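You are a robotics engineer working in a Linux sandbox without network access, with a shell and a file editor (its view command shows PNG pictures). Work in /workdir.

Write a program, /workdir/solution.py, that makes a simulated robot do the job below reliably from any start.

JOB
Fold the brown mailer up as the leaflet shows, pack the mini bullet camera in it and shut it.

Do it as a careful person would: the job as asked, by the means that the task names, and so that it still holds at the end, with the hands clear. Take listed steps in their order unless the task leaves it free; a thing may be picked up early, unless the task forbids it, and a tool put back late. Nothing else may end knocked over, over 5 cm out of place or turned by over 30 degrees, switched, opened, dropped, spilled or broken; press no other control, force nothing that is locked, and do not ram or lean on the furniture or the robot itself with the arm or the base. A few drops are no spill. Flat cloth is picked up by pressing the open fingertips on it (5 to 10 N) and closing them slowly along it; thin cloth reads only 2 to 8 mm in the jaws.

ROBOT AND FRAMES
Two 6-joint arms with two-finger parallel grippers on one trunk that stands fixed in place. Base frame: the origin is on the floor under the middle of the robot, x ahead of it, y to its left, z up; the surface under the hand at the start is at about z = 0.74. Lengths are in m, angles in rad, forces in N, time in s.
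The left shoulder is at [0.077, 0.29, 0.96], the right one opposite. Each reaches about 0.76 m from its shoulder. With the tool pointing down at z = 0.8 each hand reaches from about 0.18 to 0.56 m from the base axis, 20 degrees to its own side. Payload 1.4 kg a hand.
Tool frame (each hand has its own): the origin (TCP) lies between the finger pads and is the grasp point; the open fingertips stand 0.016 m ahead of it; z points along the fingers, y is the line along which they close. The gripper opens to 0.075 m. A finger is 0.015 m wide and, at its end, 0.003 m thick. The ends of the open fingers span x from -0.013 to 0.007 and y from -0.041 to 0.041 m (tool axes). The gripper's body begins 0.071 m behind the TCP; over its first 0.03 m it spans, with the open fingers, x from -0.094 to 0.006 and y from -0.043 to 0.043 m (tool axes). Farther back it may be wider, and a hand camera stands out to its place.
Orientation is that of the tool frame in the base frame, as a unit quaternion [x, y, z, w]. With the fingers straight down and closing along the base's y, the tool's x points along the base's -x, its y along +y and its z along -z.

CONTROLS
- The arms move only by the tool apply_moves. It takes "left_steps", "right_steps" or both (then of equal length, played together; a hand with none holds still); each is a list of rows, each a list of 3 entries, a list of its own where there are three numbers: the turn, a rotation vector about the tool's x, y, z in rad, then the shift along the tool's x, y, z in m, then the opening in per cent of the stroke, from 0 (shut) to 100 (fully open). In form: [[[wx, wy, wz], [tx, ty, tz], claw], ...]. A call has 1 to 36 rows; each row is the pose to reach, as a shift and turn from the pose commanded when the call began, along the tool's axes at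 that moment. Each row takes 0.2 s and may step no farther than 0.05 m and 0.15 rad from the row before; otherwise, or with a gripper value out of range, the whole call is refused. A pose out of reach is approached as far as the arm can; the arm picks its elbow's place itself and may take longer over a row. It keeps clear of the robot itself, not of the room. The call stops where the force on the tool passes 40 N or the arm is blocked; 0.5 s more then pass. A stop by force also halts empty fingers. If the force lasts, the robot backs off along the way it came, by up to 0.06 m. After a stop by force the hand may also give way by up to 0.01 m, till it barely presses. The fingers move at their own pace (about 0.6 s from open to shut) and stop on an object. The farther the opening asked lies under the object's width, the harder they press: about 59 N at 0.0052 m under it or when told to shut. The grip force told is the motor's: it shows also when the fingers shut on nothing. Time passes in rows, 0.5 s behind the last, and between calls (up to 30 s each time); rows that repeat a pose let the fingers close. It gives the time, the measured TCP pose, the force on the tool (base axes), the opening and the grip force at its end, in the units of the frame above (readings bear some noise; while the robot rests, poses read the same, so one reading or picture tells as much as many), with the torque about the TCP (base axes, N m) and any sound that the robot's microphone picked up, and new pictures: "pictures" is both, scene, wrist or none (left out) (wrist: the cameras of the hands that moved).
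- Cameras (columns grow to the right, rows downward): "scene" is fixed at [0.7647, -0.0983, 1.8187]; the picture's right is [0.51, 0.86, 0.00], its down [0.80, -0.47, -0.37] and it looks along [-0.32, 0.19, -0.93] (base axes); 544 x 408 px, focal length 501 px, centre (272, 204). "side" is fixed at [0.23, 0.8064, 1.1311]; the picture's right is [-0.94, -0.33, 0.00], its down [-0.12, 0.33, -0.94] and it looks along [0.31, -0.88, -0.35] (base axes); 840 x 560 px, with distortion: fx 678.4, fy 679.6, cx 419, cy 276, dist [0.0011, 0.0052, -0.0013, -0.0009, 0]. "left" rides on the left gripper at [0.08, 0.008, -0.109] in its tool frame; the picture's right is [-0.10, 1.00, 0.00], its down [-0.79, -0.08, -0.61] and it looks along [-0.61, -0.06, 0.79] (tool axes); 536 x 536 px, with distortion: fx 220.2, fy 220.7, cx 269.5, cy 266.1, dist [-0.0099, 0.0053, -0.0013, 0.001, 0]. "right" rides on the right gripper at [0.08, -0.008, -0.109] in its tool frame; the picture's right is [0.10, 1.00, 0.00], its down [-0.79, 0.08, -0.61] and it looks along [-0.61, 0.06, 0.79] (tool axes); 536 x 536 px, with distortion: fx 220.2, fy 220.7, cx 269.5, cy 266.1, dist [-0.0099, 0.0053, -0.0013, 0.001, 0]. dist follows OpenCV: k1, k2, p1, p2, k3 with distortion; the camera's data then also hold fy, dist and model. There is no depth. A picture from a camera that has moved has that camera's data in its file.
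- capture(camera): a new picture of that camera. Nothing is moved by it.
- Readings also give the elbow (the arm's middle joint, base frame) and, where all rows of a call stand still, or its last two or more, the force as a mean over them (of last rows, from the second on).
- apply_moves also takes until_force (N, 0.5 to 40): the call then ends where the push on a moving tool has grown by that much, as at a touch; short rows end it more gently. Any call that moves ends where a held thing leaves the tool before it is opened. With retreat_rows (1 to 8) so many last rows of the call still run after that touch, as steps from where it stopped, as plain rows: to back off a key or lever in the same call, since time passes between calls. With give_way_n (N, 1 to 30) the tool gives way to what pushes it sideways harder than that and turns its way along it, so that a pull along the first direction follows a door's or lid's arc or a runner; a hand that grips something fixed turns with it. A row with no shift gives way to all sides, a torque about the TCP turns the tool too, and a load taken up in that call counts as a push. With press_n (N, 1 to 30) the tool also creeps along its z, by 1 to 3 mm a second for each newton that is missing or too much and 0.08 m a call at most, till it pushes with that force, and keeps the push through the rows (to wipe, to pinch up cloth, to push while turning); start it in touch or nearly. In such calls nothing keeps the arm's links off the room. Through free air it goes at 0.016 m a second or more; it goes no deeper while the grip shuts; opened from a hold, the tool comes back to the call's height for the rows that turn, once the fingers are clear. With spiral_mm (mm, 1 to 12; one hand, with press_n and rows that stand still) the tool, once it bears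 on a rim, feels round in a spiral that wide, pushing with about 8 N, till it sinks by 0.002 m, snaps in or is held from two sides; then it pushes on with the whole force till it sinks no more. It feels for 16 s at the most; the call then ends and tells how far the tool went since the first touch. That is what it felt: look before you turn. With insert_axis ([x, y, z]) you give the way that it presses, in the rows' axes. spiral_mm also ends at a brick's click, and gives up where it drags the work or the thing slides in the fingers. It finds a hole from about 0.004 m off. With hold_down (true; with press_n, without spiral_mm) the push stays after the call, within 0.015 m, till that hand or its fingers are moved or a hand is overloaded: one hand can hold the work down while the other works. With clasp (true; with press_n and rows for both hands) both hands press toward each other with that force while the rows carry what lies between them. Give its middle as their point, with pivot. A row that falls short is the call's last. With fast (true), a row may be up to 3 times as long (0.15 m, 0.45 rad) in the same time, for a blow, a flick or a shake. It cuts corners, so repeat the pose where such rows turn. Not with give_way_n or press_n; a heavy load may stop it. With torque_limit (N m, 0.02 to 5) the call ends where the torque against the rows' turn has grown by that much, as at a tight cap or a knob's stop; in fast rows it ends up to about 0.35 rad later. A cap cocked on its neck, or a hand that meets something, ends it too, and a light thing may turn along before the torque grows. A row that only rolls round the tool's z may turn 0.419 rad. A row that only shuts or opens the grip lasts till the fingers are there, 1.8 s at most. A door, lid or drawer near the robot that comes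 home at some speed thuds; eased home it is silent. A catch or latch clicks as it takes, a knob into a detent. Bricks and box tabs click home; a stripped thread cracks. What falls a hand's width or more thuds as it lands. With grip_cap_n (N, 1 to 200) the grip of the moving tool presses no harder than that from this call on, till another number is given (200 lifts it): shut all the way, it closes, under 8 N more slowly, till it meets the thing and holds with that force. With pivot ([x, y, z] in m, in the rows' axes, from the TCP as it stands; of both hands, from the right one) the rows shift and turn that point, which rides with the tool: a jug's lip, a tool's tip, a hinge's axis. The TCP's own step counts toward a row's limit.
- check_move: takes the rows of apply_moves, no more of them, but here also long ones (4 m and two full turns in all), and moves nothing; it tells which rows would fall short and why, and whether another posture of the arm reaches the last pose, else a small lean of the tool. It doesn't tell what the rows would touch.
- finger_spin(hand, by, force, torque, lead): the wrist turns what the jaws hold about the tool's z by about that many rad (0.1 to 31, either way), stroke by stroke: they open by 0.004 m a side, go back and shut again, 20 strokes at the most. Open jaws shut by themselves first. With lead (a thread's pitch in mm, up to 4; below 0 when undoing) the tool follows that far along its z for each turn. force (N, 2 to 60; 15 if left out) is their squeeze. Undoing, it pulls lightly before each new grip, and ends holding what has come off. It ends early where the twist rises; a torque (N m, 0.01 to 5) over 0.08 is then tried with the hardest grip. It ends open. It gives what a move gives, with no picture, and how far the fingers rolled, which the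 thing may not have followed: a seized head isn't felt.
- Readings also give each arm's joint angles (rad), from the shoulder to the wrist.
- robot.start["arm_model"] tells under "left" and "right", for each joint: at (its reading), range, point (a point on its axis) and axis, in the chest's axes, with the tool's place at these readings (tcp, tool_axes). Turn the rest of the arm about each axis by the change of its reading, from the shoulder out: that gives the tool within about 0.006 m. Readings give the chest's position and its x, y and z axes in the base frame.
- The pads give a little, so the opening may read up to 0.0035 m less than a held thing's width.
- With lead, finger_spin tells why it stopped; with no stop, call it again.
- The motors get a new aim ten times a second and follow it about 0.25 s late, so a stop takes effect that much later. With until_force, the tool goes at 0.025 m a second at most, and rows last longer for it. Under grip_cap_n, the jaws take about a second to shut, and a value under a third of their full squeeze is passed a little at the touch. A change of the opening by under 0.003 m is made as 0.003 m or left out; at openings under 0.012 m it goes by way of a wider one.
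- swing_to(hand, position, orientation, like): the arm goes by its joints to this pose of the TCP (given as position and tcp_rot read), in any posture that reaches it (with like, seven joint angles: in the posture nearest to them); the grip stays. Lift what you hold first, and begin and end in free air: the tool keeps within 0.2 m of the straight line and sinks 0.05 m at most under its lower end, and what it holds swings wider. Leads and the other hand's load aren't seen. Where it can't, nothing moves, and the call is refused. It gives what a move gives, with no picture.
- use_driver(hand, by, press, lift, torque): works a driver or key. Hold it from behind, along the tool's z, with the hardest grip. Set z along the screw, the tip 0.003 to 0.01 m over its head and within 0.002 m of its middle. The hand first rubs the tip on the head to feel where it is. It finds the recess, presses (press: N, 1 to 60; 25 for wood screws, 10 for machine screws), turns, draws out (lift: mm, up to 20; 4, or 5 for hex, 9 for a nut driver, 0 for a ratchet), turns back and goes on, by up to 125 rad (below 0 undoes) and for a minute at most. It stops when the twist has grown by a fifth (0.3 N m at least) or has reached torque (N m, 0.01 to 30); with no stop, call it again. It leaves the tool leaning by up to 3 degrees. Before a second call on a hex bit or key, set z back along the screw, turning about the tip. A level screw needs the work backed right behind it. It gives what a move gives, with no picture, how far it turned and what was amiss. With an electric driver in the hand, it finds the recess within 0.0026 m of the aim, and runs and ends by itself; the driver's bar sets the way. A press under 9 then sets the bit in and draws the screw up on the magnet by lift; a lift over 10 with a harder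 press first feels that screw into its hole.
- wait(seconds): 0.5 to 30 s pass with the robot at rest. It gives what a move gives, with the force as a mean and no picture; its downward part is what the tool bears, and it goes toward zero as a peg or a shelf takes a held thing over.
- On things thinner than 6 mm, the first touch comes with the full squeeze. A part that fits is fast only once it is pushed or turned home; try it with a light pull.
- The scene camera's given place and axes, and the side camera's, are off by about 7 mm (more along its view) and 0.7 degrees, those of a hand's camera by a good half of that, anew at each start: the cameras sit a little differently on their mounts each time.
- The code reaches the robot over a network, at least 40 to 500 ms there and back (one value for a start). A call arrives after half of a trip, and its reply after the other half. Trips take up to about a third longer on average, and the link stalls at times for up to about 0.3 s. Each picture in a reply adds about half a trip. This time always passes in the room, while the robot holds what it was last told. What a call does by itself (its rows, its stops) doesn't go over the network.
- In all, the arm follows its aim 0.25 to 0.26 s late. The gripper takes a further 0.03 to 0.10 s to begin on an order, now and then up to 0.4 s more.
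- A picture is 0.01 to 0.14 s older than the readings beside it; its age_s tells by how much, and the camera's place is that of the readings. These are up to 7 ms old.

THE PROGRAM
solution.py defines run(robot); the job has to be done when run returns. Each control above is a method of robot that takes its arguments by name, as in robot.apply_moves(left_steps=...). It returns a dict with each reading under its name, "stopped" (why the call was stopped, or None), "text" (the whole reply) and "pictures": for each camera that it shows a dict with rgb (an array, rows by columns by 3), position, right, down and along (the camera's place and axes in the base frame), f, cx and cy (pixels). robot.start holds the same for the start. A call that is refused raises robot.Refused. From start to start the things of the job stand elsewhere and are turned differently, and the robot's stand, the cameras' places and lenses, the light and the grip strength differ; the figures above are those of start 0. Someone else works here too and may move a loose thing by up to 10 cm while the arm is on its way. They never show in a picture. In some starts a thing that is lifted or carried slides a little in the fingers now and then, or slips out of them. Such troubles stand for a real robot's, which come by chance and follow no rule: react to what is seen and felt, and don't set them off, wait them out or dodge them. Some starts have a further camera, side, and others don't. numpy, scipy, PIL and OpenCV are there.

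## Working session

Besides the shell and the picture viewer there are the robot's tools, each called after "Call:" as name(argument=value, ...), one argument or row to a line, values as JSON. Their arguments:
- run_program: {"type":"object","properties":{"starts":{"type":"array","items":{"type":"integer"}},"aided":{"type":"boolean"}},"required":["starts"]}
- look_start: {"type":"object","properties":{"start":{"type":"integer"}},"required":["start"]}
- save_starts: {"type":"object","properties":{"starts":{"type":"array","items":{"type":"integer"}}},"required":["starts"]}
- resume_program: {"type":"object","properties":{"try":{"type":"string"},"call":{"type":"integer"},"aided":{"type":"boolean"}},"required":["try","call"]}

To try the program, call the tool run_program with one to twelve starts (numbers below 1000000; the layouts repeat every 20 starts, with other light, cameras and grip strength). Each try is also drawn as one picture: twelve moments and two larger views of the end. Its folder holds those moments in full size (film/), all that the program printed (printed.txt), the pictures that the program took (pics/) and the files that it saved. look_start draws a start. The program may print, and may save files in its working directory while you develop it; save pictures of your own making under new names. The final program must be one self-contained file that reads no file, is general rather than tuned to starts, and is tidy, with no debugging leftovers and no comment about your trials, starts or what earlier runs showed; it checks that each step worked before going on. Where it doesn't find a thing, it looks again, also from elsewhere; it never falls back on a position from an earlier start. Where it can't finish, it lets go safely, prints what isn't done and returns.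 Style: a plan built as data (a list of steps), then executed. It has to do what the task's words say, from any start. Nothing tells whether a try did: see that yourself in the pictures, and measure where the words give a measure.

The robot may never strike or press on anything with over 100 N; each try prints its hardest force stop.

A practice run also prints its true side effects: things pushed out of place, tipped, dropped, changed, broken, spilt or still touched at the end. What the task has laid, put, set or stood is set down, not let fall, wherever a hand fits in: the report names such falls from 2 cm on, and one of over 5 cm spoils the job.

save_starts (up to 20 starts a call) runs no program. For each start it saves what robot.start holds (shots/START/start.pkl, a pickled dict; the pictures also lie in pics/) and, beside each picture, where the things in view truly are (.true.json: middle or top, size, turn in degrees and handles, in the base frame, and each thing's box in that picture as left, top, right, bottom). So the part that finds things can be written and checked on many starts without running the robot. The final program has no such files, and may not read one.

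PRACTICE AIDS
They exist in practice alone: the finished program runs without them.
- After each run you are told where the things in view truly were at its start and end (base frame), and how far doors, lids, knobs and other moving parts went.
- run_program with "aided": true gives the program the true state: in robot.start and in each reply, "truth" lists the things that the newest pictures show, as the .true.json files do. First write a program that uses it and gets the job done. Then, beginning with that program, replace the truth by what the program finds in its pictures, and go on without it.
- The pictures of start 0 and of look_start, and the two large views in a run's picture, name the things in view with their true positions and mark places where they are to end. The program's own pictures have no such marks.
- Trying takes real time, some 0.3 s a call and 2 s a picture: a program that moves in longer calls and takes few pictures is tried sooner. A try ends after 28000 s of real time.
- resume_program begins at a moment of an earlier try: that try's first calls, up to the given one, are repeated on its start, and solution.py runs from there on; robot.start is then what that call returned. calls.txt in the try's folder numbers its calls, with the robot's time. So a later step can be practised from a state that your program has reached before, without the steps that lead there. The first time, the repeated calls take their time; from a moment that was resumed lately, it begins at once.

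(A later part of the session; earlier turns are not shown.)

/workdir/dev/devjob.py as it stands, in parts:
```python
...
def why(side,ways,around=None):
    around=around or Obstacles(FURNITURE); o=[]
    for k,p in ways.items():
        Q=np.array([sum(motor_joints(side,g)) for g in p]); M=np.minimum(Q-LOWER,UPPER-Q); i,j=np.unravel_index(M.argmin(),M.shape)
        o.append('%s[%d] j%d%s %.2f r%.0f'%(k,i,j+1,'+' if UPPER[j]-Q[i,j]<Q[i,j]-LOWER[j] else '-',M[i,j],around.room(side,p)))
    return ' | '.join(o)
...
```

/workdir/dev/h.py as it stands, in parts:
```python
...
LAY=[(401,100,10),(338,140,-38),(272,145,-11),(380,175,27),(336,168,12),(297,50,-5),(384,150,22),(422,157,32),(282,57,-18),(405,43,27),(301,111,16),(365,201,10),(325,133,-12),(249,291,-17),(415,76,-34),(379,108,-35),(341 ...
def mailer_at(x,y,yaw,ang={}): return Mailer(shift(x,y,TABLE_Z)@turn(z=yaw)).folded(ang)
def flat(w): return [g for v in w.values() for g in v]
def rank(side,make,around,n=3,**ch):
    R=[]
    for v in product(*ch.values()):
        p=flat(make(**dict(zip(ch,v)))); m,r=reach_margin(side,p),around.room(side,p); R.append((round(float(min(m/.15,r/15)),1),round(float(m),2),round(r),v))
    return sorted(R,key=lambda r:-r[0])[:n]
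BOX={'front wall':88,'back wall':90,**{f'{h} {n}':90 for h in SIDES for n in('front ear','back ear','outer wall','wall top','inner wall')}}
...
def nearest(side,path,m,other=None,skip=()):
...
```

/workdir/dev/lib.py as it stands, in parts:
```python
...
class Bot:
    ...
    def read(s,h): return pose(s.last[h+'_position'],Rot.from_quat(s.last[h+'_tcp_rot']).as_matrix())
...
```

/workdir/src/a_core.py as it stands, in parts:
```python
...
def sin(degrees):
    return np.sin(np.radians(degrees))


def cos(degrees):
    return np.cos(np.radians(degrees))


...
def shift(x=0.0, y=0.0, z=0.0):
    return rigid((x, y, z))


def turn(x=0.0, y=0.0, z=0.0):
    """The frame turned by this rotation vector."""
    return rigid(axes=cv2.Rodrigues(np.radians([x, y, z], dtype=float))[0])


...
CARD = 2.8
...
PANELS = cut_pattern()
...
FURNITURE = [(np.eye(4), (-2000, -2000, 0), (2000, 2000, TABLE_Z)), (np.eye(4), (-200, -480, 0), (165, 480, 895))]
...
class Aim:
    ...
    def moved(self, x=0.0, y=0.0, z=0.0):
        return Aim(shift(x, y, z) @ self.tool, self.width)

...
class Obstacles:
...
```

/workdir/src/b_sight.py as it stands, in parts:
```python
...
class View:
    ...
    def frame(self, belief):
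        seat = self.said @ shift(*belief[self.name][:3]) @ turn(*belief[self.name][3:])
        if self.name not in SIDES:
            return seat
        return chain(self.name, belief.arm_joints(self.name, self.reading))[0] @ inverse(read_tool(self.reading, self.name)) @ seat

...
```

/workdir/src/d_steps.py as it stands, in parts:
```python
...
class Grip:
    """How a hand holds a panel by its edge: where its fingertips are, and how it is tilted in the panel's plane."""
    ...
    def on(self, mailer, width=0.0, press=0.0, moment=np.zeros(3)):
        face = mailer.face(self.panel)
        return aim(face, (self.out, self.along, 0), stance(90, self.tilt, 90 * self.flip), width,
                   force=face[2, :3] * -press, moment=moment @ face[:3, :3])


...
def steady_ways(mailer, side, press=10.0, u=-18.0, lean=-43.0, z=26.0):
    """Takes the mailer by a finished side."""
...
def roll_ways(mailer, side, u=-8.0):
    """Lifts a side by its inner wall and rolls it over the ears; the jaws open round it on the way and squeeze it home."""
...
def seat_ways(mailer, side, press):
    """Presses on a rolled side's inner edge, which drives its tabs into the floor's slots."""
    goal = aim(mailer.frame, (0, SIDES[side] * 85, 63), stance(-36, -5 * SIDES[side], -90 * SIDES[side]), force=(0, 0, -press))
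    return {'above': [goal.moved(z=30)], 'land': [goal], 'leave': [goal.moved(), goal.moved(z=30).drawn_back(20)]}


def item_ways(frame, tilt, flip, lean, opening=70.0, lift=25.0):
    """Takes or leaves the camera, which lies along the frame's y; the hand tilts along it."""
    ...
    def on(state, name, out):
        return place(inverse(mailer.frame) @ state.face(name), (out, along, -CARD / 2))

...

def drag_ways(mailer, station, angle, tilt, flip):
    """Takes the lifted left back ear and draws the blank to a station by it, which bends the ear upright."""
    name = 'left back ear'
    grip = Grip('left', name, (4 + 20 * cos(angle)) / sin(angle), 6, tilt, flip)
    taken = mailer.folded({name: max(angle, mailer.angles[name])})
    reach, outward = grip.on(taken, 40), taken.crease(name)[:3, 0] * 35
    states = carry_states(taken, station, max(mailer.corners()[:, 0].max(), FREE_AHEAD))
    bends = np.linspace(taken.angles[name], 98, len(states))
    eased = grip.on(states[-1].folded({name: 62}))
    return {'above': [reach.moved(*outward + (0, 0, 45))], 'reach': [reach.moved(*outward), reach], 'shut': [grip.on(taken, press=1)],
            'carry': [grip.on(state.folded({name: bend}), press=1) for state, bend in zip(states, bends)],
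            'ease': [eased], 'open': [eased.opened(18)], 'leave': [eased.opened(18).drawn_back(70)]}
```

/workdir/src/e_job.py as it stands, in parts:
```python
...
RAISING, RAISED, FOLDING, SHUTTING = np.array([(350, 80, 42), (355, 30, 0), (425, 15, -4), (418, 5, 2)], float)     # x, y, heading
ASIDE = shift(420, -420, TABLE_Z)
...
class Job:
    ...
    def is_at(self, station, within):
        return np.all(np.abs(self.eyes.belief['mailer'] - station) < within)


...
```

```bash
cd /workdir && cat src/e_job.py
```

```text
# ---------------------------------------------------------------- the job

RAISING, RAISED, FOLDING, SHUTTING = np.array([(350, 80, 42), (355, 30, 0), (425, 15, -4), (418, 5, 2)], float)     # x, y, heading
ASIDE = shift(420, -420, TABLE_Z)
SIDE_CREASES = ('outer wall', 'wall top', 'inner wall')


def hovering(x, y, z):
    return Aim(shift(x, y, z) @ DOWN, STROKE)


class Job:
    def __init__(self, robot):
        self.arms = Arms(robot)
        self.eyes = Eyes(self.arms)
        self.item = None            # the bullet camera's frame, where it was last seen
        self.holding = None         # the hand that holds the mailer, and the function that lays out its ways
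        self.held = {}              # those ways
        self.resting = set()
        self.clicks = dict.fromkeys(SIDES, 0)

    @property
    def mailer(self):
        return self.eyes.belief.mailer

    def angle(self, name):
        return self.eyes.belief[name][0]

    def around(self, side, load=0.0):
        other = OTHER[side]
        return Obstacles(FURNITURE + self.mailer.blocks(), balls(other, self.arms.arm[other].aim, True), load)

    # ---- looking and getting there

    def look(self, bent={}, slid=4.0, hands=SIDES):
        self.eyes.look([*self.eyes.fixed, *hands], slid, bent)

    def travel(self, side, goal, load=0.0):
        self.resting.discard(side)
        self.arms.correct(side, np.radians(self.eyes.belief[f'{side} joints']))
        self.arms.travel(side, goal, self.around(side, load))

    def rest(self, side):
        if side not in self.resting and not (self.holding and self.holding[0] == side):
            self.travel(side, hovering(360, 310 * SIDES[side], 920))
            self.resting.add(side)

    def approach(self, side, make, see=None, **choices):
        """Goes above a place of work, looks from there, and lays out the hand's ways from what it sees."""
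        self.rest(OTHER[side])
        for _ in range(4):
            choice = easiest(side, partial(make, self.mailer), **choices)
            above = make(self.mailer, **choice)['above'][0]
            self.travel(side, above)
            (see or partial(self.look, slid=1.5, hands=[side]))()
            self.arms.correct(side, np.radians(self.eyes.belief[f'{side} joints']))
            ways = make(self.mailer, **choice)
            if gap(self.arms.tool(side), ways['above'][0].tool)[0] < 20:
                self.arms.move(side, ways['above'], rest=0)
                return ways
        raise Trouble('things keep moving')

    def grasp(self, side, ways, force=200):
        self.arms.move(side, ways['reach'], pace=12)
        self.arms.move(side, ways['shut'], pace=100, rest=3, grip=force)

    def hold(self, holding):
        if holding == self.holding:
            return
        self.let_go()
        if holding:
            side, make = holding
            ways = self.approach(side, lambda mailer: make(mailer, side))
            self.holding, self.held = holding, ways
            if 'land' in ways:
                self.arms.press(side, *ways['land'])
            else:
                self.grasp(side, ways)
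                self.arms.move(side, ways['rise'])
            self.look({'back wall': 90} if make is upright_ways else {}, hands=[OTHER[side]])

    def let_go(self):
        if self.holding:
            side, self.holding = self.holding[0], None
            self.arms.move(side, self.held.get('open', []) + self.held['leave'], pace=25)

    def back_off(self):
        """Frees both hands, the one that holds the mailer last."""
        for side in sorted(SIDES, key=lambda side: bool(self.holding) and side == self.holding[0]):
            if self.holding and side == self.holding[0]:
                self.let_go()
            elif side not in self.resting:
                free = Aim(self.arms.tool(side), min(self.arms.width(side) + 20, STROKE))
                self.arms.move(side, [free, free.drawn_back(50)], pace=10)
            self.rest(side)

    # ---- the bullet camera

    def survey(self):
        for side in ('right', 'left'):
            self.arms.travel(side, hovering(340, 340 * SIDES[side], 950), Obstacles(FURNITURE))
        self.eyes.find_blank('scene', 240, 60)
        x, y, _ = self.eyes.belief['mailer']
        x, y = np.clip(x + 10, 320, 390), np.clip(y + 70, 180, 310)
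        for side, across in (('left', y), ('right', y - 310)):
            self.travel(side, hovering(x, across, 950))
            self.eyes.find_blank(side, 60, 10)
        if 'side' in self.eyes.fixed:
            try:
                self.eyes.find_blank('side', 40, 5)
            except Trouble:
                self.eyes.fixed.remove('side')
        self.find_item()

    def find_item(self):
        for y in (None, -200, -400, -30):
            if y:
                self.rest('left')
                self.travel('right', hovering(390, y, 950))
            self.eyes.take(['scene', 'right'])
            self.item = self.eyes.item((440, -200), 330, 0.72)
            if self.item is not None:
                return
        raise Trouble('the bullet camera is not seen')

    def see_item(self):
        self.eyes.take(['right'])
        frame = self.eyes.item(self.item[:2, 3], 42, 0.33)
        if frame is None:
            return self.find_item()
        self.item = frame @ turn(z=180 * round((heading(self.item) - heading(frame)) / 180))

    def take_item(self, lift, **choices):
        chosen = {}

        def make(_, half, **attitude):
            chosen.update(attitude)
            return item_ways(self.item @ turn(z=half), lift=lift, **attitude)

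        ways = self.approach('right', make, self.see_item, half=(0, 180), **choices)
        self.grasp('right', ways, 30)
        self.arms.move('right', ways['lifted'])
        return chosen

    def put_item(self, ways):
        """Carries the camera to a place and sets it down; tells whether it was still in the hand."""
        self.arms.move('right', ways['lifted'], pace=30)
        kept = self.arms.width('right') > 30
        if kept:
            self.arms.move('right', [ways['shut'][0].moved(z=-1)], pace=10)
            self.arms.move('right', ways['reach'], rest=3)
        self.arms.move('right', ways['above'])

    def set_aside(self):
        attitude = self.take_item(22, tilt=(0, 15, 30, -15, -30), flip=(1, -1), lean=(0, -10, 10))
        here = self.arms.arm['right'].aim

        def make(half):
            ways = item_ways(ASIDE @ turn(z=half), lift=22, **attitude)
            return {**ways, 'lifted': [here.toward(ways['lifted'][0], part) for part in np.linspace(0.1, 1, 10)]}

        self.put_item(make(**easiest('right', make, half=(0, 180, 25, -25, 155, -155))))
        self.item = ASIDE
        self.see_item()

    def pack(self):
        attitude = self.take_item(90, tilt=(25,), flip=(1,), lean=(-10,))
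        inside = self.mailer.frame @ shift(2, 0, CARD) @ turn(z=-8)
        self.travel('right', item_ways(inside, lift=90, **attitude)['lifted'][0], load=45)
        self.look(hands=['right'])
        self.arms.correct('right', np.radians(self.eyes.belief['right joints']))
        self.item = self.mailer.frame @ shift(2, 0, CARD) @ turn(z=-8)
        self.put_item(item_ways(self.item, opening=56, lift=90, **attitude))
        self.see_item()
        self.look()

    def is_aside(self):
        return self.item[1, 3] < -350 or self.is_packed()

    def is_packed(self):
        inside = inverse(self.mailer.frame) @ self.item
        return abs(inside[0, 3]) < 20 and abs(inside[1, 3]) < 28

    # ---- the folds

    def pinch_up(self, name, along, lean, flips, squeeze):
        side, arms = 'left', self.arms
        ways = self.approach(side, partial(pinch_ways, name=name, along=along, lean=lean, dip=4), tilt=(0, -10, 10, -20, 20), flip=flips)
        higher = arms.press(side, *ways['land'])
        ways = {key: [replace(goal, tool=shift(z=higher) @ goal.tool) for goal in way] for key, way in ways.items()}
        arms.move(side, ways['shut'], pace=100, rest=3, grip=squeeze)
        if arms.width(side) > 30:
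            arms.move(side, ways['roll'])
            arms.move(side, ways['unroll'], pace=30)
        arms.move(side, ways['leave'], pace=30)
        self.look({name: max(self.angle(name), 20)}, slid=8)

    def drag(self):
        ways = self.approach('left', partial(drag_ways, station=RAISING), angle=(50, 60, 70), tilt=(0, -10, 10, -20, 20, -30, 30), flip=(-1, 1))
        self.grasp('left', ways)
        for part in ('carry', 'ease', 'open', 'leave'):
            self.arms.move('left', ways[part], rest=2)
        x, y, _ = place(ways['ease'][0].tool, TIP) - place(turn(z=RAISING[2]), (78, 100, 0))
        self.eyes.expect('mailer', (x, y, RAISING[2]), 10)
        self.look({'left back ear': 50}, slid=12)

    def raise_back(self):
        arms = self.arms
        ways = self.approach('left', partial(raise_ways, station=RAISED, final=FOLDING, angle=70, tilt=42, flip=-1))
        self.grasp('left', ways)
        arms.move('left', ways['slide'])
        self.eyes.expect('mailer', RAISED, 8)
        self.look({'back wall': 30, 'left back ear': 70}, slid=10, hands=['right'])
        self.resting.add('left')
        floor = self.approach('right', partial(floor_ways, side='right', u=-28, v=-10, tilt=25, lean=-10, press=20))
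        self.resting.discard('left')
        arms.press('right', *floor['land'])
        arms.move('left', ways['rise'])
        arms.move('right', [floor['leave'][0], floor['leave'][0].moved(-30, -40, 70), floor['leave'][0].moved(-50, -150, 120)])
        arms.move('left', ways['over'])
        arms.settle('left', 16, 2)
        arms.move('left', ways['ease'])
        arms.move('left', ways['open'], rest=3)
        arms.move('left', ways['leave'])
        self.eyes.expect('mailer', FOLDING, 10)
        self.look({'back wall': 66, 'left back ear': 18}, slid=12)

    def sweep(self, side, make, bent, most=12.0):
        ways = self.approach(side, partial(make, side=side))
        self.arms.move(side, ways['reach'], pace=12)
        self.arms.move(side, ways['sweep'], pace=12 if 'squeeze' in ways else 20)
        if most:
            self.arms.settle(side, most)
        if 'squeeze' in ways:
            self.arms.move(side, ways['squeeze'], pace=12, rest=2, grip=200)
        self.arms.move(side, ways['leave'], pace=25)
        self.look(bent)

    def roll(self, side):
        arms, other, clicks = self.arms, OTHER[side], self.arms.clicks
        ways = self.approach(side, partial(roll_ways, side=side))
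        arms.move(other, self.held['tip'], pace=10)
        arms.move(side, ways['reach'], pace=15)
        arms.move(other, self.held['level'], pace=10)
        arms.move(side, ways['sweep'][:7], pace=10)
        arms.move(other, self.held['ease'], pace=10)
        arms.move(side, ways['sweep'][7:] + ways['squeeze'], pace=10, grip=200)
        arms.move(side, [arms.arm[side].aim.opened(0)], rest=3)
        arms.move(side, ways['open'], rest=2)
        arms.move(side, ways['leave'])
        self.clicks[side] += arms.clicks - clicks
        self.look({'back wall': 87, **{f'{side} {name}': 90 for name in SIDE_CREASES}})

    def seat(self, side):
        arms, clicks = self.arms, self.arms.clicks
        ways = self.approach(side, partial(seat_ways, side=side, press=8))
        higher = arms.press(side, *ways['land'])
        for press in (18, 27, 36):
            if self.clicks[side] + arms.clicks - clicks < 2:
                goal = seat_ways(self.mailer, side, press)['land'][0]
                arms.move(side, [replace(goal, tool=shift(z=higher) @ goal.tool)], rest=2)
        arms.move(side, ways['leave'])
        self.clicks[side] += arms.clicks - clicks
        self.look({f'{side} {name}': 90 for name in SIDE_CREASES[1:]})

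    def carry(self, station):
        side = self.holding[0]
        self.rest(OTHER[side])
        self.arms.move(side, [steady_ways(state, side, 4)['rise'][0] for state in carry_states(self.mailer, station)])
        self.arms.settle(side, 6)
        self.eyes.expect('mailer', station, 5)
        self.look(slid=6)
        self.arms.correct(side, np.radians(self.eyes.belief[f'{side} joints']))
        self.held = steady_ways(self.mailer, side)
        self.arms.move(side, self.held['rise'])

    def bend_tuck(self):
        ways = self.approach('left', tuck_ways)
        self.grasp('left', ways)
        for part in ('bend', 'ease', 'open', 'leave'):
            self.arms.move('left', ways[part], rest=2)
        self.look({'tuck flap': 53, 'lid': -2})

    def shut(self):
        arms = self.arms
        ways = self.approach('left', close_ways)
        arms.move('left', ways['reach'], pace=12)
        arms.move('left', ways['sweep'][:4], pace=10)
        self.look({'lid': 35, 'tuck flap': 80}, hands=['right'])
        self.resting.add('left')
        self.hold(('right', rim_ways))
        self.resting.discard('left')
        arms.correct('left', np.radians(self.eyes.belief['left joints']))
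        ways = close_ways(self.mailer)
        arms.follow('left', ways['sweep'][4:], 7)
        for part in ('lower', 'press', 'leave'):
            arms.move('left', ways[part], pace=10)
        self.let_go()
        for side in SIDES:
            self.rest(side)
        self.look({'lid': 90, 'tuck flap': 88})

    def is_at(self, station, within):
        return np.all(np.abs(self.eyes.belief['mailer'] - station) < within)


# ---------------------------------------------------------------- the plan

@dataclass
class Step:
    goal: str
    act: callable
    done: callable
    holding: tuple = None   # the hand that holds the mailer meanwhile, and how
    back: int = 0           # how many steps to go back when it fails
    tries: int = 3


def bent(name, least, most=180):
    return lambda job: least < job.angle(name) < most


def ear_step(side, wall):
    name = f'{side} {wall} ear'
    make = partial(ear_ways, wall=wall, most={'front': 148, 'back': 160}[wall])
    return Step(f'fold the {name} in', lambda job: job.sweep(side, make, {name: 82}), bent(name, 70), (OTHER[side], floor_ways))


def nudge_step(side, angle, least, most):
    return Step(f'set the front wall between {least} and {most} degrees',
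                lambda job: job.sweep(side, partial(nudge_ways, angle=angle), {'front wall': (least + most) / 2}, 0),
                bent('front wall', least, most), (OTHER[side], floor_ways))


def side_steps(side, make):
    return [Step(f'roll the {side} side over its ears', lambda job: job.roll(side),
                 lambda job: sum(job.angle(f'{side} {name}') for name in SIDE_CREASES) > 250, (OTHER[side], make)),
            Step(f'click the {side} tabs into their slots', lambda job: job.seat(side), lambda job: job.clicks[side] >= 2, (OTHER[side], make))]


def wing_step(side):
    name = f'{side} lid wing'
    return Step(f'bend the {name}', lambda job: job.sweep(side, wing_ways, {name: 87, 'lid': job.angle('lid')}, 0), bent(name, 76), (OTHER[side], steady_ways))


PLAN = [
    Step('find the blank and the bullet camera', Job.survey, lambda job: job.item is not None),
    Step('set the bullet camera aside', Job.set_aside, Job.is_aside),
    Step('lift the left back ear', lambda job: job.pinch_up('left back ear', 6, 42, (-1, 1), 9), bent('left back ear', 19), tries=6),
    Step('draw the blank within reach of both hands', Job.drag, lambda job: job.is_at(RAISING, (70, 40, 14)) and job.angle('left back ear') > 32, back=1),
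    Step('raise the back wall', Job.raise_back, bent('back wall', 48), back=2),
    Step('lift the front wall', lambda job: job.pinch_up('front wall', -40, 33, (1,), 11), bent('front wall', 14), tries=8),
    Step('raise the front wall', lambda job: job.sweep('left', front_wall_ways, {'front wall': 87}, 24), bent('front wall', 76), ('right', middle_ways), back=1),
    nudge_step('left', 64, 60, 80),
    ear_step('left', 'front'),
    ear_step('left', 'back'),
    ear_step('right', 'front'),
    ear_step('right', 'back'),
    nudge_step('right', 98, 82, 92),
    *side_steps('left', upright_ways),
    *side_steps('right', steady_ways),
    Step('pack the bullet camera', Job.pack, Job.is_packed),
    Step('set the mailer straight', lambda job: job.carry(SHUTTING), lambda job: job.is_at(SHUTTING, (10, 10, 5)), ('right', steady_ways)),
    Step('bend the tuck flap', Job.bend_tuck, bent('tuck flap', 40), ('right', steady_ways)),
    wing_step('left'),
    wing_step('right'),
    Step('shut the lid with its flaps inside', Job.shut, lambda job: job.angle('lid') > 85 and job.angle('tuck flap') > 78),
]


def execute(job, plan):
    """Does each step that is not done yet. Returns the steps that are left."""
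    tried, number = [0] * len(plan), 0
    while number < len(plan):
        step = plan[number]
        if step.done(job):
            number += 1
            continue
        if tried[number] == step.tries:
            break
        tried[number] += 1
        try:
            job.hold(step.holding)
            step.act(job)
        except (Trouble, job.arms.robot.Refused) as trouble:
            print(f'{step.goal}: {trouble}')
            job.back_off()
            job.look(slid=10)
        if not step.done(job):
            number -= step.back
    return plan[number:]


def run(robot):
    job = Job(robot)
    left = execute(job, PLAN)
    job.back_off()
    for step in left:
        print('not done:', step.goal)
```

```bash
cd /workdir && cat dev/devjob.py dev/build.py dev/dry.py dev/h.py dev/p.py dev/show.py dev/calls.py dev/crop.py dev/y1.py
```

```text
# ================================================================ development wrapper
import pickle,time,traceback
OPT=dict(oracle=False,first=0,last=99,peek=(),split=99,cams=('side',),noside=False)
def short(n): return ''.join(w[0] for w in n.split())
def fmt(v,d=0): return ' '.join('%.*f'%(d,x) for x in np.ravel(v)).replace('-0 ','0 ')
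def why(side,ways,around=None):
    around=around or Obstacles(FURNITURE); o=[]
    for k,p in ways.items():
        Q=np.array([sum(motor_joints(side,g)) for g in p]); M=np.minimum(Q-LOWER,UPPER-Q); i,j=np.unravel_index(M.argmin(),M.shape)
        o.append('%s[%d] j%d%s %.2f r%.0f'%(k,i,j+1,'+' if UPPER[j]-Q[i,j]<Q[i,j]-LOWER[j] else '-',M[i,j],around.room(side,p)))
    return ' | '.join(o)
class Dev:
    out=None
    def __init__(s,r): s.r=r; s.n=0; s.log=[]; s.looks=[]; s.start=r.start; s.Refused=r.Refused; s.truth={}; s.item=None; s.step=-1; s.take(r.start); s.shots=0
    def say(s,*a): print(*a,file=s.out,flush=True)
    def take(s,o):
        for t in o.get('truth',[]):
            n=t['name'].replace('brown mailer ','')
            if n=='brown mailer': s.truth['mailer']=np.array([t['centre'][0]*1e3,t['centre'][1]*1e3,(t['yaw']+270)%360-180]); s.z=t['centre'][2]*1e3
            elif 'now' in t: s.truth[n]=np.array([t['now']]); s.fresh.add(n)
            elif 'camera' in n: s.item=t
    fresh=set(); z=741
    def __getattr__(s,k):
        f=getattr(s.r,k)
        def g(**a):
            s.n+=1; o=f(**a)
            if o.get('pictures') or k=='capture': s.take(o); s.shots+=1
            o2={x:y for x,y in o.items() if x!='pictures'}; o2['shot']=s.shots; o2['pictures']={n:{x:y for x,y in p.items() if x!='rgb'} for n,p in o.get('pictures',{}).items()}
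            s.last=o2; s.log.append(dict(n=s.n,k=k,a=a,o=o2,step=s.step))
            for l in o['text'].split('\n'):
                if any(w in l for w in('click','thud','crack','sound','HIT')): s.say('   heard #%d:'%s.n,l[:100])
            if o.get('stopped'): s.say('   stop #%d:'%s.n,o['stopped'][:100])
            return o
        return g
    def state(s): return ' '.join('%s=%.0f'%(short(n),s.truth[n][0]) for n in CREASES if n in s.truth and abs(s.truth[n][0]-s.shown.get(n,0))>1.5 and not s.shown.update({n:s.truth[n][0]}))+' @'+fmt(s.truth.get('mailer',[]))+(' z%.0f'%s.z if s.z>742.5 else '')
    shown={}
def plain(x):
    if isinstance(x,Aim): return ('Aim',vars(x))
    if isinstance(x,(Arm,Belief)): return (type(x).__name__,plain(vars(x)))
    if isinstance(x,dict): return {k:plain(v) for k,v in x.items()}
    if isinstance(x,list): return [plain(v) for v in x]
    if isinstance(x,tuple) and len(x)==2 and callable(x[1]): return ('hold',(x[0],x[1].__name__))
    return x
def unplain(x):
    if isinstance(x,tuple) and x and isinstance(x[0],str):
        if x[0]=='Aim': return Aim(**x[1])
        if x[0]=='hold': return (x[1][0],globals()[x[1][1]])
        if x[0] in('Arm','Belief'): c=globals()[x[0]]; o=c.__new__(c); vars(o).update(unplain(x[1])); return o
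    if isinstance(x,dict): return {k:unplain(v) for k,v in x.items()}
    if isinstance(x,list): return [unplain(v) for v in x]
    return x
def instrument(job,D):
    E,A=job.eyes,job.arms; look,take,move,item=E.look,E.take,A.move,E.item
    def take2(names):
        D.fresh=set(); D.taken={}
        for n in names:
            v=take([n]); D.taken[n]=(v[0] if v else None,{**{k:x for k,x in A.reading.items() if k not in('truth','text')},**D.last})
        E.views={n:v for n,(v,_) in D.taken.items() if v}; return list(E.views.values())
    def look2(names,slid,bent,*a):
        before=plain(E.belief); t=time.process_time(); ok=True
        try: look(names,slid,bent,*a)
        except Trouble:
            ok=False
            if not OPT['oracle']: raise
        finally:
            b=E.belief; T=D.truth; err={n:b[n][0]-T[n][0] for n in CREASES if n in T and n in D.fresh}; bad={n:e for n,e in err.items() if abs(e)>3}
            D.looks.append(dict(step=D.step,n=D.n,before=before,after=plain(b),slid=slid,bent=bent,truth=dict(T),fresh=set(D.fresh),item=D.item,readings={n:r for n,(v,r) in D.taken.items()}))
            D.say('  L%d #%d %s q%.2f %.0fs |'%(len(D.looks)-1,D.n,''.join(n[0] for n in names),agreement(b,list(E.views.values()))[1] if E.views else 1,time.process_time()-t),D.state() if T else ' '.join('%s=%.0f'%(short(n),b[n][0]) for n in CREASES if abs(b[n][0])>3)+' @'+fmt(b['mailer']),
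                  ('| d '+fmt(b['mailer']-T['mailer'])+' '+' '.join('%s%+.0f'%(short(n),e) for n,e in bad.items())) if T else '','' if ok else 'UNCLEAR')
            if OPT['oracle']:
                for n,e in bad.items():
                    if abs(e)>5: E.belief=E.belief.changed(n,T[n]); E.belief.loosen(n,2)
                if np.abs(b['mailer']-T['mailer']).max()>22: E.belief=E.belief.changed('mailer',T['mailer']); D.say('   POSE FIXED')
    def item2(*a):
        F=item(*a); t=D.item
        D.looks.append(dict(step=D.step,n=D.n,after=plain(E.belief),item=t,args=a,readings={n:r for n,(v,r) in D.taken.items()}))
        D.say('  I%d item'%(len(D.looks)-1),None if F is None else fmt([*F[:2,3],heading(F)]),'true',t and fmt([*np.multiply(t['centre'],1e3),t['yaw']])); return F
    def move2(side,path,*a,**k):
        if D.step in OPT['peek'] and len(path)>OPT['split']:
            n=OPT['split']
            for i in range(0,len(path),n): move2(side,path[i:i+n],*a,**{**k,**({'rest':0} if i+n<len(path) else {})})
            return
        move(side,path,*a,**k)
        if D.step in OPT['peek'] and k.get('pace')!=45:
            for c in OPT['cams']: D.capture(camera=side if c=='hand' else c)
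            I=inverse(job.mailer.frame); T=I@A.tool(side); C=I@A.arm[side].aim.tool; r=A.reading
            D.say('    #%d %s'%(D.n,side[0]),'tip',fmt(place(T,TIP)),'err',fmt(place(T,TIP)-place(C,TIP)),'F',fmt(I[:3,:3]@r.get(side+'_mean force',r[side+'_contact_force'])),'w%.0f g%.0f |'%(A.width(side),r[side+'_grip_force']),D.state())
    E.take,E.look,E.item,A.move=take2,look2,item2,move2
    hold=job.hold; depth=[0]
    def wrap(i,step):
        def done(j):
            if D.step!=i and D.out:
                pickle.dump(plain(dict(n=D.n,step=i,truth=D.truth,belief=E.belief,fixed=E.fixed,arm=A.arm,job={k:v for k,v in vars(j).items() if k not in('arms','eyes') and not callable(v)})),open('state_%d_%d.pkl'%(i,D.n),'wb'))
            if D.step!=i: D.say('S%d #%d %s'%(i,D.n,step.goal))
            D.step=i; return step.done(j)
        def act(j):
            try: step.act(j)
            except Exception as e: D.say('   TROUBLE #%d'%D.n,repr(e)[:200]); raise
        return replace(step,done=done,act=act)
    return [wrap(i,s) for i,s in enumerate(PLAN)]
def run(robot):
    D=Dev(robot); D.out=open('dev.txt','w'); job=Job(D); first=OPT['first']
    if OPT['noside']: job.eyes.fixed=['scene']
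    if STATE:
        st=unplain(pickle.loads(STATE)); D.n=st['n']; D.truth=st['truth']; job.eyes.belief=st['belief']; job.eyes.fixed=st['fixed']; job.arms.arm=st['arm']; vars(job).update(st['job']); first=st['step']
    plan=instrument(job,D); plan=[s if i>=first else replace(s,done=lambda j,s=s:D.step<0 or s.done(j)) for i,s in enumerate(plan)][:OPT['last']+1]
    try:
        left=execute(job,plan)
        if 'experiment' in globals(): experiment(job,D)
        D.say('END',[s.goal for s in left][:1]); print('left',[s.goal for s in left][:1]); job.back_off()
    except Exception: D.say(traceback.format_exc()[-900:]); print('exception at step',D.step)
    finally: pickle.dump(dict(calls=D.log,looks=D.looks),open('log.pkl','wb'))
"""build.py ["key=value, ..."] [state.pkl] [experiment.py]: makes a dev solution.py;  build.py final: the tidy one"""
import sys,glob,py_compile,pickle
src='\n\n'.join(open(f).read() for f in sorted(glob.glob('/workdir/src/*.py')))
if sys.argv[1:]!=['final']:
    st=[open(a,'rb').read() for a in sys.argv[2:] if a.endswith('.pkl')]; st=st[0] if st else None
    if st: print('resume at call',pickle.loads(st)['n'])
    src+='\n\n'+open('/workdir/dev/devjob.py').read()+'\nOPT.update(dict(%s))\nSTATE=%r\n'%(sys.argv[1] if len(sys.argv)>1 else '',st)
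    src+=''.join(open(a).read() for a in sys.argv[2:] if a.endswith('.py'))
open('/workdir/solution.py','w').write(src)
py_compile.compile('/workdir/solution.py',doraise=True)
"""dry.py [layouts]: runs the plan on a robot that just goes where it is told; reports reach and room."""
exec(open('/workdir/dev/h.py').read())
class Dry:
    class Refused(Exception): pass
    def __init__(s,st):
        s.T={h:read_tool(st,h) for h in SIDES}; s.w={h:75. for h in SIDES}; s.start=s.reply(); s.start['pictures']={'scene':0}; s.rows=0; s.click=''
    def reply(s,text=''):
        r={'stopped':None,'text':text,'pictures':{}}
        for h in SIDES: r.update({h+'_position':s.T[h][:3,3]/1e3,h+'_tcp_rot':Rotation.from_matrix(s.T[h][:3,:3]).as_quat(),h+'_width':max(s.w[h],40)/1e3,h+'_grip_force':0,h+'_contact_force':np.zeros(3)})
        return r
    def apply_moves(s,grip_cap_n=None,**k):
        for key,rows in k.items():
            h=key.split('_')[0]; w,t,c=rows[-1]; s.T[h]=s.T[h]@rigid(np.multiply(t,1e3),turn(*np.degrees(w))[:3,:3]); s.w[h]=c*.75; s.rows+=len(rows)
        return s.reply()
    def swing_to(s,**k): return s.reply()
def dry(n):
    st=pickle.load(open(f'/workdir/shots/{n}/start.pkl','rb')); it=[t for t in json.load(open(f'/workdir/shots/{n}/pics/000_scene.true.json'))['things'] if 'camera' in t['name']][0]
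    R=Dry(st); job=Job(R); E,A=job.eyes,job.arms; notes={}; cur=[0]; looks=[0]
    E.take=lambda names:[]
    def fb(*a): E.belief=E.belief.changed('mailer',LAY[n])
    def look(names,slid,bent,*a):
        looks[0]+=len(names)
        for k,v in bent.items(): E.belief=E.belief.changed(k,v)
    E.find_blank,E.look=fb,look; E.item=lambda *a:job.item if job.item is not None else shift(*np.multiply(it['centre'][:2],1e3),TABLE_Z)@turn(z=it['yaw'])
    A.tool=lambda side:A.arm[side].aim.tool
    mv=A.move
    def move(side,path,*a,**k):
        m=reach_margin(side,path); o=OTHER[side]; r=Obstacles(FURNITURE,balls(o,A.arm[o].aim,True)).room(side,path); e=notes.setdefault(cur[0],[9,99]); e[0]=min(e[0],m); e[1]=min(e[1],r); mv(side,path,*a,**k)
    A.move=move
    def wrap(i,s):
        def act(j):
            if 'click' in s.goal: j.clicks[s.goal.split()[2]]=2
            s.act(j)
        def done(j): cur[0]=i; return s.done(j)
        return replace(s,act=act,done=done)
    t=time.time()
    try: left=execute(job,[wrap(i,s) for i,s in enumerate(PLAN)])
    except Trouble as e: left=PLAN[cur[0]:]; print('  ',e)
    return '%d %s rows %d pics %d %.0fs | '%(n,[s.goal for s in left][:1],R.rows,looks[0],time.time()-t)+' '.join('S%d:%.2f/%.0f'%(i,*e) for i,e in notes.items() if e[0]<.08 or e[1]<8)
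import multiprocessing as mp
with mp.Pool(2) as p:
    for l in p.imap(dry,[int(a) for a in sys.argv[1:]] or range(20)): print(l,flush=True)
"""Harness: loads src/*.py and the dev wrapper into one namespace."""
import os; os.environ['OMP_NUM_THREADS']=os.environ['OPENBLAS_NUM_THREADS']='1'
import sys,copy,pickle,glob,time,json,numpy as np
for _f in sorted(glob.glob('/workdir/src/*.py'))+['/workdir/dev/devjob.py']: exec(compile(open(_f).read(),_f,'exec'),globals())
LAY=[(401,100,10),(338,140,-38),(272,145,-11),(380,175,27),(336,168,12),(297,50,-5),(384,150,22),(422,157,32),(282,57,-18),(405,43,27),(301,111,16),(365,201,10),(325,133,-12),(249,291,-17),(415,76,-34),(379,108,-35),(341,141,-12),(399,140,35),(321,131,30),(349,166,5)]
def mailer_at(x,y,yaw,ang={}): return Mailer(shift(x,y,TABLE_Z)@turn(z=yaw)).folded(ang)
def flat(w): return [g for v in w.values() for g in v]
def rank(side,make,around,n=3,**ch):
    R=[]
    for v in product(*ch.values()):
        p=flat(make(**dict(zip(ch,v)))); m,r=reach_margin(side,p),around.room(side,p); R.append((round(float(min(m/.15,r/15)),1),round(float(m),2),round(r),v))
    return sorted(R,key=lambda r:-r[0])[:n]
BOX={'front wall':88,'back wall':90,**{f'{h} {n}':90 for h in SIDES for n in('front ear','back ear','outer wall','wall top','inner wall')}}
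def obst(m,other=None): return Obstacles(FURNITURE+m.blocks(),*([balls(*other,True)] if other else []))
def nearest(side,path,m,other=None,skip=()):
    R=[]
    for i,g in enumerate(path):
        B=balls(side,g)
        for n,(F,lo,hi) in zip(['table','stand']+list(PANELS),FURNITURE+m.blocks()):
            if n in skip: continue
            p=place(inverse(F),B[:,:3]); d=np.linalg.norm(p-np.clip(p,lo,hi),axis=1)-B[:,3]; R.append((round(d.min()),i,int(d.argmin()),n))
        if other:
            C=balls(*other,True); d=np.linalg.norm(B[:,None,:3]-C[:,:3],axis=2)-B[:,3:]-C[:,3]-10; R.append((round(d.min()),i,tuple(map(int,np.unravel_index(d.argmin(),d.shape))),'arm'))
    return sorted(R,key=lambda r:r[0])[0]
"""Perception dev helpers."""
exec(open('/workdir/dev/h.py').read())
import json
def truth_belief(things,b=None):
    b=b or Belief()
    for t in things:
        n=t['name'].replace('brown mailer ','')
        if n=='brown mailer': b=b.changed('mailer',[t['centre'][0]*1e3,t['centre'][1]*1e3,t['yaw']+90])
        elif 'now' in t: b=b.changed(n,t['now'])
    return b
def draw(view,b,size=420,half=None):
    p=view.reading['pictures'][view.name]; K=np.vstack([np.c_[np.diag(view.focal),view.centre],(0,0,1)])
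    im=cv2.undistort(p['rgb'],K,np.array(p.get('dist',np.zeros(5)),float))[...,::-1]; im=(255*(im/255.)**.8).astype('u1'); im[view.blind>0]=im[view.blind>0]*.6+(70,0,0)
    e,m=view.marks(b); px=view.project(view.frame(b),b.mailer.corners()); H,W=im.shape[:2]; lo=np.clip(px.min(0)-15,0,[W,H]); hi=np.clip(px.max(0)+15,0,[W,H]); c=(lo+hi)/2; z=size/max((hi-lo).max(),60)
    im=cv2.warpAffine(im,np.array([[z,0,size/2-c[0]*z],[0,z,size/2-c[1]*z]]),(size,size),flags=cv2.INTER_CUBIC)
    for q,o,k in zip((e.pixels-c)*z+size/2,e.outer,m): cv2.circle(im,tuple(np.round(q*16).astype(int)),16,((0,200,0) if o else (255,255,0)) if k>0 else ((0,0,255) if o else (255,0,255)),-1,cv2.LINE_AA,4)
    return im
def sheet(O,cols=4):
    O=O+[O[0]*0]*(-len(O)%min(cols,len(O))); cv2.imwrite('/workdir/dev/m.png',np.vstack([np.hstack(O[i:i+cols]) for i in range(0,len(O),cols)]))
def load(run):
    d=glob.glob('/workdir/runs/%s_start%s'%(*str(run).split('s'),'*')[:2])[0]
    L=pickle.load(open(d+'/log.pkl','rb')); L['dir']=d
    caps=[c for c in L['calls'] if c['k']=='capture']; F=sorted(f for f in glob.glob(d+'/pics/*.png') if not os.path.basename(f).startswith('000_'))
    F.sort(key=lambda f:int(os.path.basename(f).split('_')[0]))
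    L['file']={c['o']['shot']:f for c,f in zip(caps,F[len(F)-len(caps):])}
    return L
def views_of(L,i):
    O=[]
    for n,r in L['looks'][i]['readings'].items():
        f=L['file'][r['shot']]; assert f.endswith(n+'.png'),(f,n)
        O.append(View(n,{**r,'pictures':{n:{**r['pictures'][n],'rgb':cv2.imread(f)[...,::-1].copy()}}}))
    return O
"""show.py run look... : the pictures of these looks with the fitted edges"""
exec(open('/workdir/dev/p.py').read())
L=load(sys.argv[1]); O=[]
for i in sys.argv[2:]:
    b=unplain(L['looks'][int(i)]['after'])
    for v in views_of(L,int(i)): im=draw(v,b,380); cv2.putText(im,'L%s %s'%(i,v.name),(3,12),0,.4,(0,255,255)); O.append(im)
sheet(O,4)
"""calls.py run first last: the readings of these calls, in the mailer's frame as last believed"""
exec(open('/workdir/dev/p.py').read())
L=load(sys.argv[1]); a,z=int(sys.argv[2]),int(sys.argv[3])
for c in L['calls']:
    if a<=c['n']<=z and c['k']!='capture':
        b=unplain([l for l in L['looks'] if l['n']<c['n']][-1]['after']); I=inverse(b.mailer.frame); o=c['o']
        h='left' if 'left_steps' in c['a'] or c['a'].get('hand')=='left' else 'right'; T=I@chain(h,b.arm_joints(h,o))[0]; w=o[h+'_width']*1e3
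        print('#%d'%c['n'],h[0],c['k'][:2],'rows',len(c['a'].get(h+'_steps',[])),'tips',fmt(place(T,TIP+(0,w/2,0)),1),'/',fmt(place(T,TIP-(0,w/2,0)),1),'w%.1f g%.0f'%(w,o[h+'_grip_force']),'F',fmt(I[:3,:3]@o[h+'_contact_force']),o['stopped'] or '')
"""crop.py run cam x y z half zoom idx... : crops pictures round a base point (mm)"""
import sys,json,glob,numpy as np,cv2
run,cam=sys.argv[1:3]; P=np.array(sys.argv[3:6],float)/1e3; half=int(sys.argv[6]); zoom=float(sys.argv[7]); cols=int(sys.argv[8])
F=sorted(glob.glob(f'/workdir/runs/{run}_*/pics/*_{cam}.png')); idx=[int(i) for i in sys.argv[9:]] or range(len(F)); O=[]
for i in idx:
    j=json.load(open(F[i][:-4]+'.json')); d=P-j['position']; z=d@j['along']; u=j['cx']+j['f']*(d@j['right'])/z; v=j['cy']+j['f']*(d@j['down'])/z
    im=cv2.warpAffine(cv2.imread(F[i]),np.array([[zoom,0,(half-u)*zoom],[0,zoom,(half*.8-v)*zoom]]),(int(2*half*zoom),int(1.6*half*zoom)),flags=cv2.INTER_CUBIC)
    im=(255*(im/255.)**.75).astype('u1'); cv2.putText(im,F[i][-12:-4],(3,12),0,.4,(0,255,255)); O.append(im)
O+=[O[0]*0]*(-len(O)%min(cols,len(O))); cv2.imwrite('/workdir/dev/m.png',np.vstack([np.hstack(O[i:i+cols]) for i in range(0,len(O),cols)]))
def experiment(job,D):
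    A=job.arms; side='left'; name='left back ear'
    def tips():
        T=inverse(job.mailer.frame)@A.tool(side); w=A.width(side); return fmt(place(T,TIP+(0,w/2,0))[1:],1)+' / '+fmt(place(T,TIP-(0,w/2,0))[1:],1)
    def wg(): return '%.1f/%.0f'%(A.width(side),A.reading[side+'_grip_force'])
    job.eyes.fixed=['scene']; job.look(slid=40); job.eyes.fixed=[]; say=D.say; D.say=lambda *a:None
    for dip,press,cap,step,split in [(4,23,10,.8,0)]*4+[(4,23,10,.3,0)]*4+[(4,27,14,.8,0)]*4+[(4,27,14,.3,0)]*4+[(6,27,14,.4,0)]*4+[(2,27,14,.3,0)]*3:
        ways=job.approach(side,partial(pinch_ways,name=name,along=6,lean=5,dip=dip,press=press),tilt=(0,),flip=(-1,))
        higher=A.press(side,*ways['land']); o='dip%d P%d cap%d step%.1f: '%(dip,press,cap,step)+tips()
        ways={k:[replace(g,tool=shift(z=higher)@g.tool) for g in w] for k,w in ways.items()}
        A.move(side,ways['shut'],pace=100,rest=3,grip=cap); o+=' > '+tips()+' '+wg()
        first,last=ways['shut'][0],ways['roll'][-1]; n=int((5+dip)/step); path=[first.toward(last,(i+1)/n) for i in range(n)]
        A.move(side,path,rest=2); o+=' '+wg()
        D.capture(camera='left'); say(o,'>',tips(),'ear %.0f'%D.truth[name][0],'@',fmt(D.truth['mailer']))
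        A.move(side,ways['unroll'],pace=30); A.move(side,ways['leave'],pace=30); job.eyes.belief.loosen('mailer',(6,6,3)); job.eyes.belief=job.eyes.belief.changed(name,0)
```

```bash
cd /workdir && cat > /tmp/t1.py <<'E'
exec(open('/workdir/dev/h.py').read())
for n in (14,13,7,9,1,15):
    m=mailer_at(*LAY[n],{'left back ear':25})
    mk=partial(drag_ways,m,station=RAISING)
    R=rank('left',mk,Obstacles(FURNITURE),4,angle=(50,60,70,80),tilt=(0,-10,10,-20,20,-30,30,-40,40),flip=(-1,1))
    print(n,R)
    a,t,f=R[0][3]; print('   ',why('left',mk(angle=a,tilt=t,flip=f)))
for p in [(400,115,30),(400,115,50),(300,50,30),(300,115,56),(400,50,56),(350,80,42),(410,80,42)]:
    m=mailer_at(*p,{'left back ear':50})
    mk=partial(raise_ways,m,station=RAISED,final=FOLDING)
    R=rank('left',mk,Obstacles(FURNITURE),4,angle=(70,80),tilt=(42,32,22,12),flip=(-1,))
    print(p,R)
E
python3 /tmp/t1.py
```

```text
14 [(-0.1, -0.02, 11, (80, -10, -1)), (-0.6, 0.2, -10, (70, -20, -1)), (-0.6, 0.2, -8, (80, -20, -1)), (-0.7, 0.2, -11, (60, -20, -1))]
    above[0] j3- -0.02 r132 | reach[0] j3- 0.18 r87 | shut[0] j3- 0.38 r87 | carry[0] j3- 0.38 r87 | ease[0] j3+ 0.39 r37 | open[0] j3+ 0.39 r37 | leave[0] j3+ 0.34 r11
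13 [(2.0, 0.3, 36, (80, 20, -1)), (1.3, 0.49, 20, (80, 10, -1)), (1.2, 0.33, 18, (70, 10, -1)), (1.0, 0.15, 17, (60, 10, -1))]
    above[0] j4+ 0.30 r100 | reach[0] j4+ 0.42 r55 | shut[0] j4+ 0.48 r55 | carry[0] j4+ 0.48 r55 | ease[0] j3+ 0.69 r36 | open[0] j3+ 0.69 r36 | leave[0] j3+ 0.76 r52
7 [(3.9, 0.68, 59, (60, 10, -1)), (3.8, 0.68, 57, (70, 10, -1)), (3.6, 0.6, 54, (80, 10, -1)), (3.3, 0.68, 49, (50, 10, -1))]
    above[0] j4+ 0.73 r104 | reach[0] j4+ 0.87 r59 | shut[0] j4+ 0.90 r59 | carry[4] j4+ 0.70 r59 | ease[0] j3+ 0.68 r59 | open[0] j3+ 0.68 r59 | leave[0] j3+ 0.72 r64
9 [(3.9, 0.68, 59, (60, 10, -1)), (3.8, 0.69, 57, (70, 10, -1)), (3.6, 0.66, 54, (80, 10, -1)), (3.3, 0.68, 49, (50, 10, -1))]
    above[0] j4+ 0.92 r104 | reach[0] j5- 0.99 r59 | shut[0] j5- 1.01 r59 | carry[3] j4+ 0.70 r59 | ease[0] j3+ 0.68 r59 | open[0] j3+ 0.68 r59 | leave[0] j3+ 0.72 r64
1 [(2.2, 0.36, 33, (80, 0, -1)), (1.0, 0.15, 34, (70, 0, -1)), (0.7, 0.26, 10, (60, -10, -1)), (0.6, 0.33, 8, (70, -10, -1))]
    above[0] j4+ 0.36 r132 | reach[0] j4+ 0.48 r87 | shut[0] j4+ 0.56 r87 | carry[0] j4+ 0.56 r87 | ease[0] j3+ 0.51 r44 | open[0] j3+ 0.51 r44 | leave[0] j3+ 0.50 r33
15 [(0.8, 0.34, 12, (70, -10, -1)), (0.7, 0.34, 11, (80, -10, -1)), (-0.6, 0.2, -10, (70, -20, -1)), (-0.6, 0.2, -8, (80, -20, -1))]
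    above[0] j4+ 0.34 r125 | reach[0] j4+ 0.47 r80 | shut[0] j4+ 0.58 r80 | carry[0] j4+ 0.58 r80 | ease[0] j3+ 0.38 r36 | open[0] j3+ 0.38 r36 | leave[0] j3+ 0.34 r12
(400, 115, 30) [(-0.0, 0.09, 0, (70, 32, -1)), (-0.1, -0.02, 0, (80, 32, -1)), (-1.5, 0.37, -23, (70, 22, -1)), (-1.5, 0.21, -23, (70, 12, -1))]
(400, 115, 50) [(1.4, 0.29, 22, (70, 42, -1)), (1.3, 0.2, 22, (80, 42, -1)), (-0.0, 0.35, 0, (70, 32, -1)), (-0.0, 0.35, 0, (80, 32, -1))]
(300, 50, 30) [(1.4, 0.29, 22, (70, 42, -1)), (1.4, 0.22, 22, (80, 42, -1)), (-0.0, 0.35, 0, (70, 32, -1)), (-0.0, 0.35, 0, (80, 32, -1))]
(300, 115, 56) [(1.4, 0.29, 22, (70, 42, -1)), (1.4, 0.29, 22, (80, 42, -1)), (-0.0, 0.35, 0, (70, 32, -1)), (-0.0, 0.35, 0, (80, 32, -1))]
(400, 50, 56) [(1.4, 0.29, 22, (70, 42, -1)), (1.4, 0.29, 22, (80, 42, -1)), (-0.0, 0.35, 0, (70, 32, -1)), (-0.0, 0.35, 0, (80, 32, -1))]
(350, 80, 42) [(1.4, 0.29, 22, (70, 42, -1)), (1.4, 0.25, 22, (80, 42, -1)), (-0.0, 0.35, 0, (70, 32, -1)), (-0.0, 0.35, 0, (80, 32, -1))]
(410, 80, 42) [(1.0, 0.15, 22, (70, 42, -1)), (0.2, 0.03, 22, (80, 42, -1)), (-0.0, 0.35, 0, (70, 32, -1)), (-0.0, 0.27, 0, (80, 32, -1))]
```

```bash
cd /workdir && python3 - <<'E'
import re
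p='src/d_steps.py'; s=open(p).read()
s=s.replace("def drag_ways(mailer, station, angle, tilt, flip):","def drag_ways(mailer, station, angle, tilt, high):")
s=s.replace("grip = Grip('left', name, (4 + 20 * cos(angle)) / sin(angle), 6, tilt, flip)","grip = Grip('left', name, (4 + 20 * cos(angle)) / sin(angle), 6, tilt, -1)")
s=s.replace("return {'above': [reach.moved(*outward + (0, 0, 45))], 'reach': [reach.moved(*outward), reach], 'shut': [grip.on(taken, press=1)],","return {'above': [reach.moved(*outward + (0, 0, high))], 'reach': [reach.moved(*outward), reach], 'shut': [grip.on(taken, press=1)],")
open(p,'w').write(s)
p='src/e_job.py'; s=open(p).read()
s=s.replace("angle=(50, 60, 70), tilt=(0, -10, 10, -20, 20, -30, 30), flip=(-1, 1))","high=(45, 20), angle=(50, 60, 70, 80), tilt=(0, -10, 10, -15, 20))")
s=s.replace("job.is_at(RAISING, (70, 40, 14))","job.is_at(RAISING, (55, 35, 10))")
open(p,'w').write(s)
E
time python3 dev/dry.py
```

```text
0 [] rows 1978 pics 141 4s | S15:0.41/5 S16:0.95/-9 S17:0.27/-10
1 [] rows 1983 pics 141 4s | S15:0.41/5 S16:0.95/-9 S17:0.27/-10
2 [] rows 1979 pics 141 4s | S15:0.41/5 S16:0.95/-9 S17:0.27/-10
3 [] rows 1970 pics 141 4s | S15:0.41/5 S16:0.95/-9 S17:0.27/-10
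4 [] rows 1978 pics 141 4s | S15:0.41/5 S16:0.95/-9 S17:0.27/-10
5 [] rows 1989 pics 141 4s | S15:0.41/5 S16:0.95/-9 S17:0.27/-10
6 [] rows 1971 pics 141 4s | S15:0.41/5 S16:0.95/-9 S17:0.27/-10
7 [] rows 1971 pics 141 4s | S15:0.41/5 S16:0.95/-9 S17:0.27/-10
8 [] rows 1993 pics 141 4s | S15:0.41/5 S16:0.95/-9 S17:0.27/-10
9 [] rows 1968 pics 141 4s | S15:0.41/5 S16:0.95/-9 S17:0.27/-10
10 [] rows 1981 pics 141 4s | S15:0.41/5 S16:0.95/-9 S17:0.27/-10
11 [] rows 1976 pics 141 4s | S0:0.08/99 S15:0.41/5 S16:0.95/-9 S17:0.27/-10
12 [] rows 1983 pics 141 4s | S15:0.41/5 S16:0.95/-9 S17:0.27/-10
13 [] rows 1976 pics 141 4s | S15:0.41/5 S16:0.95/-9 S17:0.27/-10
14 [] rows 1996 pics 141 5s | S15:0.41/5 S16:0.95/-9 S17:0.27/-10
15 [] rows 1988 pics 141 5s | S15:0.41/5 S16:0.95/-9 S17:0.27/-10
16 [] rows 1979 pics 141 4s | S15:0.41/5 S16:0.95/-9 S17:0.27/-10
17 [] rows 1971 pics 141 4s | S15:0.41/5 S16:0.95/-9 S17:0.27/-10
18 [] rows 1995 pics 141 4s | S15:0.41/5 S16:0.95/-9 S17:0.27/-10
19 [] rows 1977 pics 141 4s | S15:0.41/5 S16:0.95/-9 S17:0.27/-10
real	0m39.104s
user	1m16.771s
sys	0m0.132s
```

```bash
cd /workdir && cat > /tmp/t2.py <<'E'
exec(open('/workdir/dev/h.py').read())
m=mailer_at(*FOLDING,BOX)
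hold=steady_ways(m,'left')['rise'][0]
for p in (8,18,27,36):
    w=seat_ways(m,'right',p); print(p,nearest('right',flat(w),m,('left',hold),skip=list(PANELS)),nearest('right',flat(w),m))
w=roll_ways(m,'right'); print(nearest('right',flat(w),m,('left',hold),skip=list(PANELS)))
inside=m.frame@shift(2,0,CARD)@turn(z=-8)
w=item_ways(inside,25,1,-10,56,90); print(why('right',w)); print(nearest('right',flat(w),m))
for h in (0,180):
    w=item_ways(ASIDE@turn(z=h),25,1,-10,70,90); print(h,why('right',w))
E
python3 /tmp/t2.py; python3 dev/build.py "oracle=True"
```

```text
8 (-8, 1, (25, 33), 'arm') (57, 1, 8, 'front wall')
18 (-8, 1, (25, 33), 'arm') (57, 1, 8, 'front wall')
27 (-8, 1, (25, 33), 'arm') (57, 1, 8, 'front wall')
36 (-8, 1, (25, 33), 'arm') (57, 1, 8, 'front wall')
(31, 20, (25, 33), 'arm')
above[0] j4+ 0.80 r216 | reach[0] j3- 1.28 r72 | shut[0] j3- 1.28 r72 | lifted[0] j4+ 1.01 r162
(5, 1, 25, 'tuck flap')
0 above[0] j6- 0.00 r210 | reach[0] j6- 0.00 r69 | shut[0] j6- 0.00 r69 | lifted[0] j6- 0.00 r159
180 above[0] j4+ 0.27 r219 | reach[0] j6+ 0.73 r69 | shut[0] j6+ 0.73 r69 | lifted[0] j4+ 0.48 r159
```

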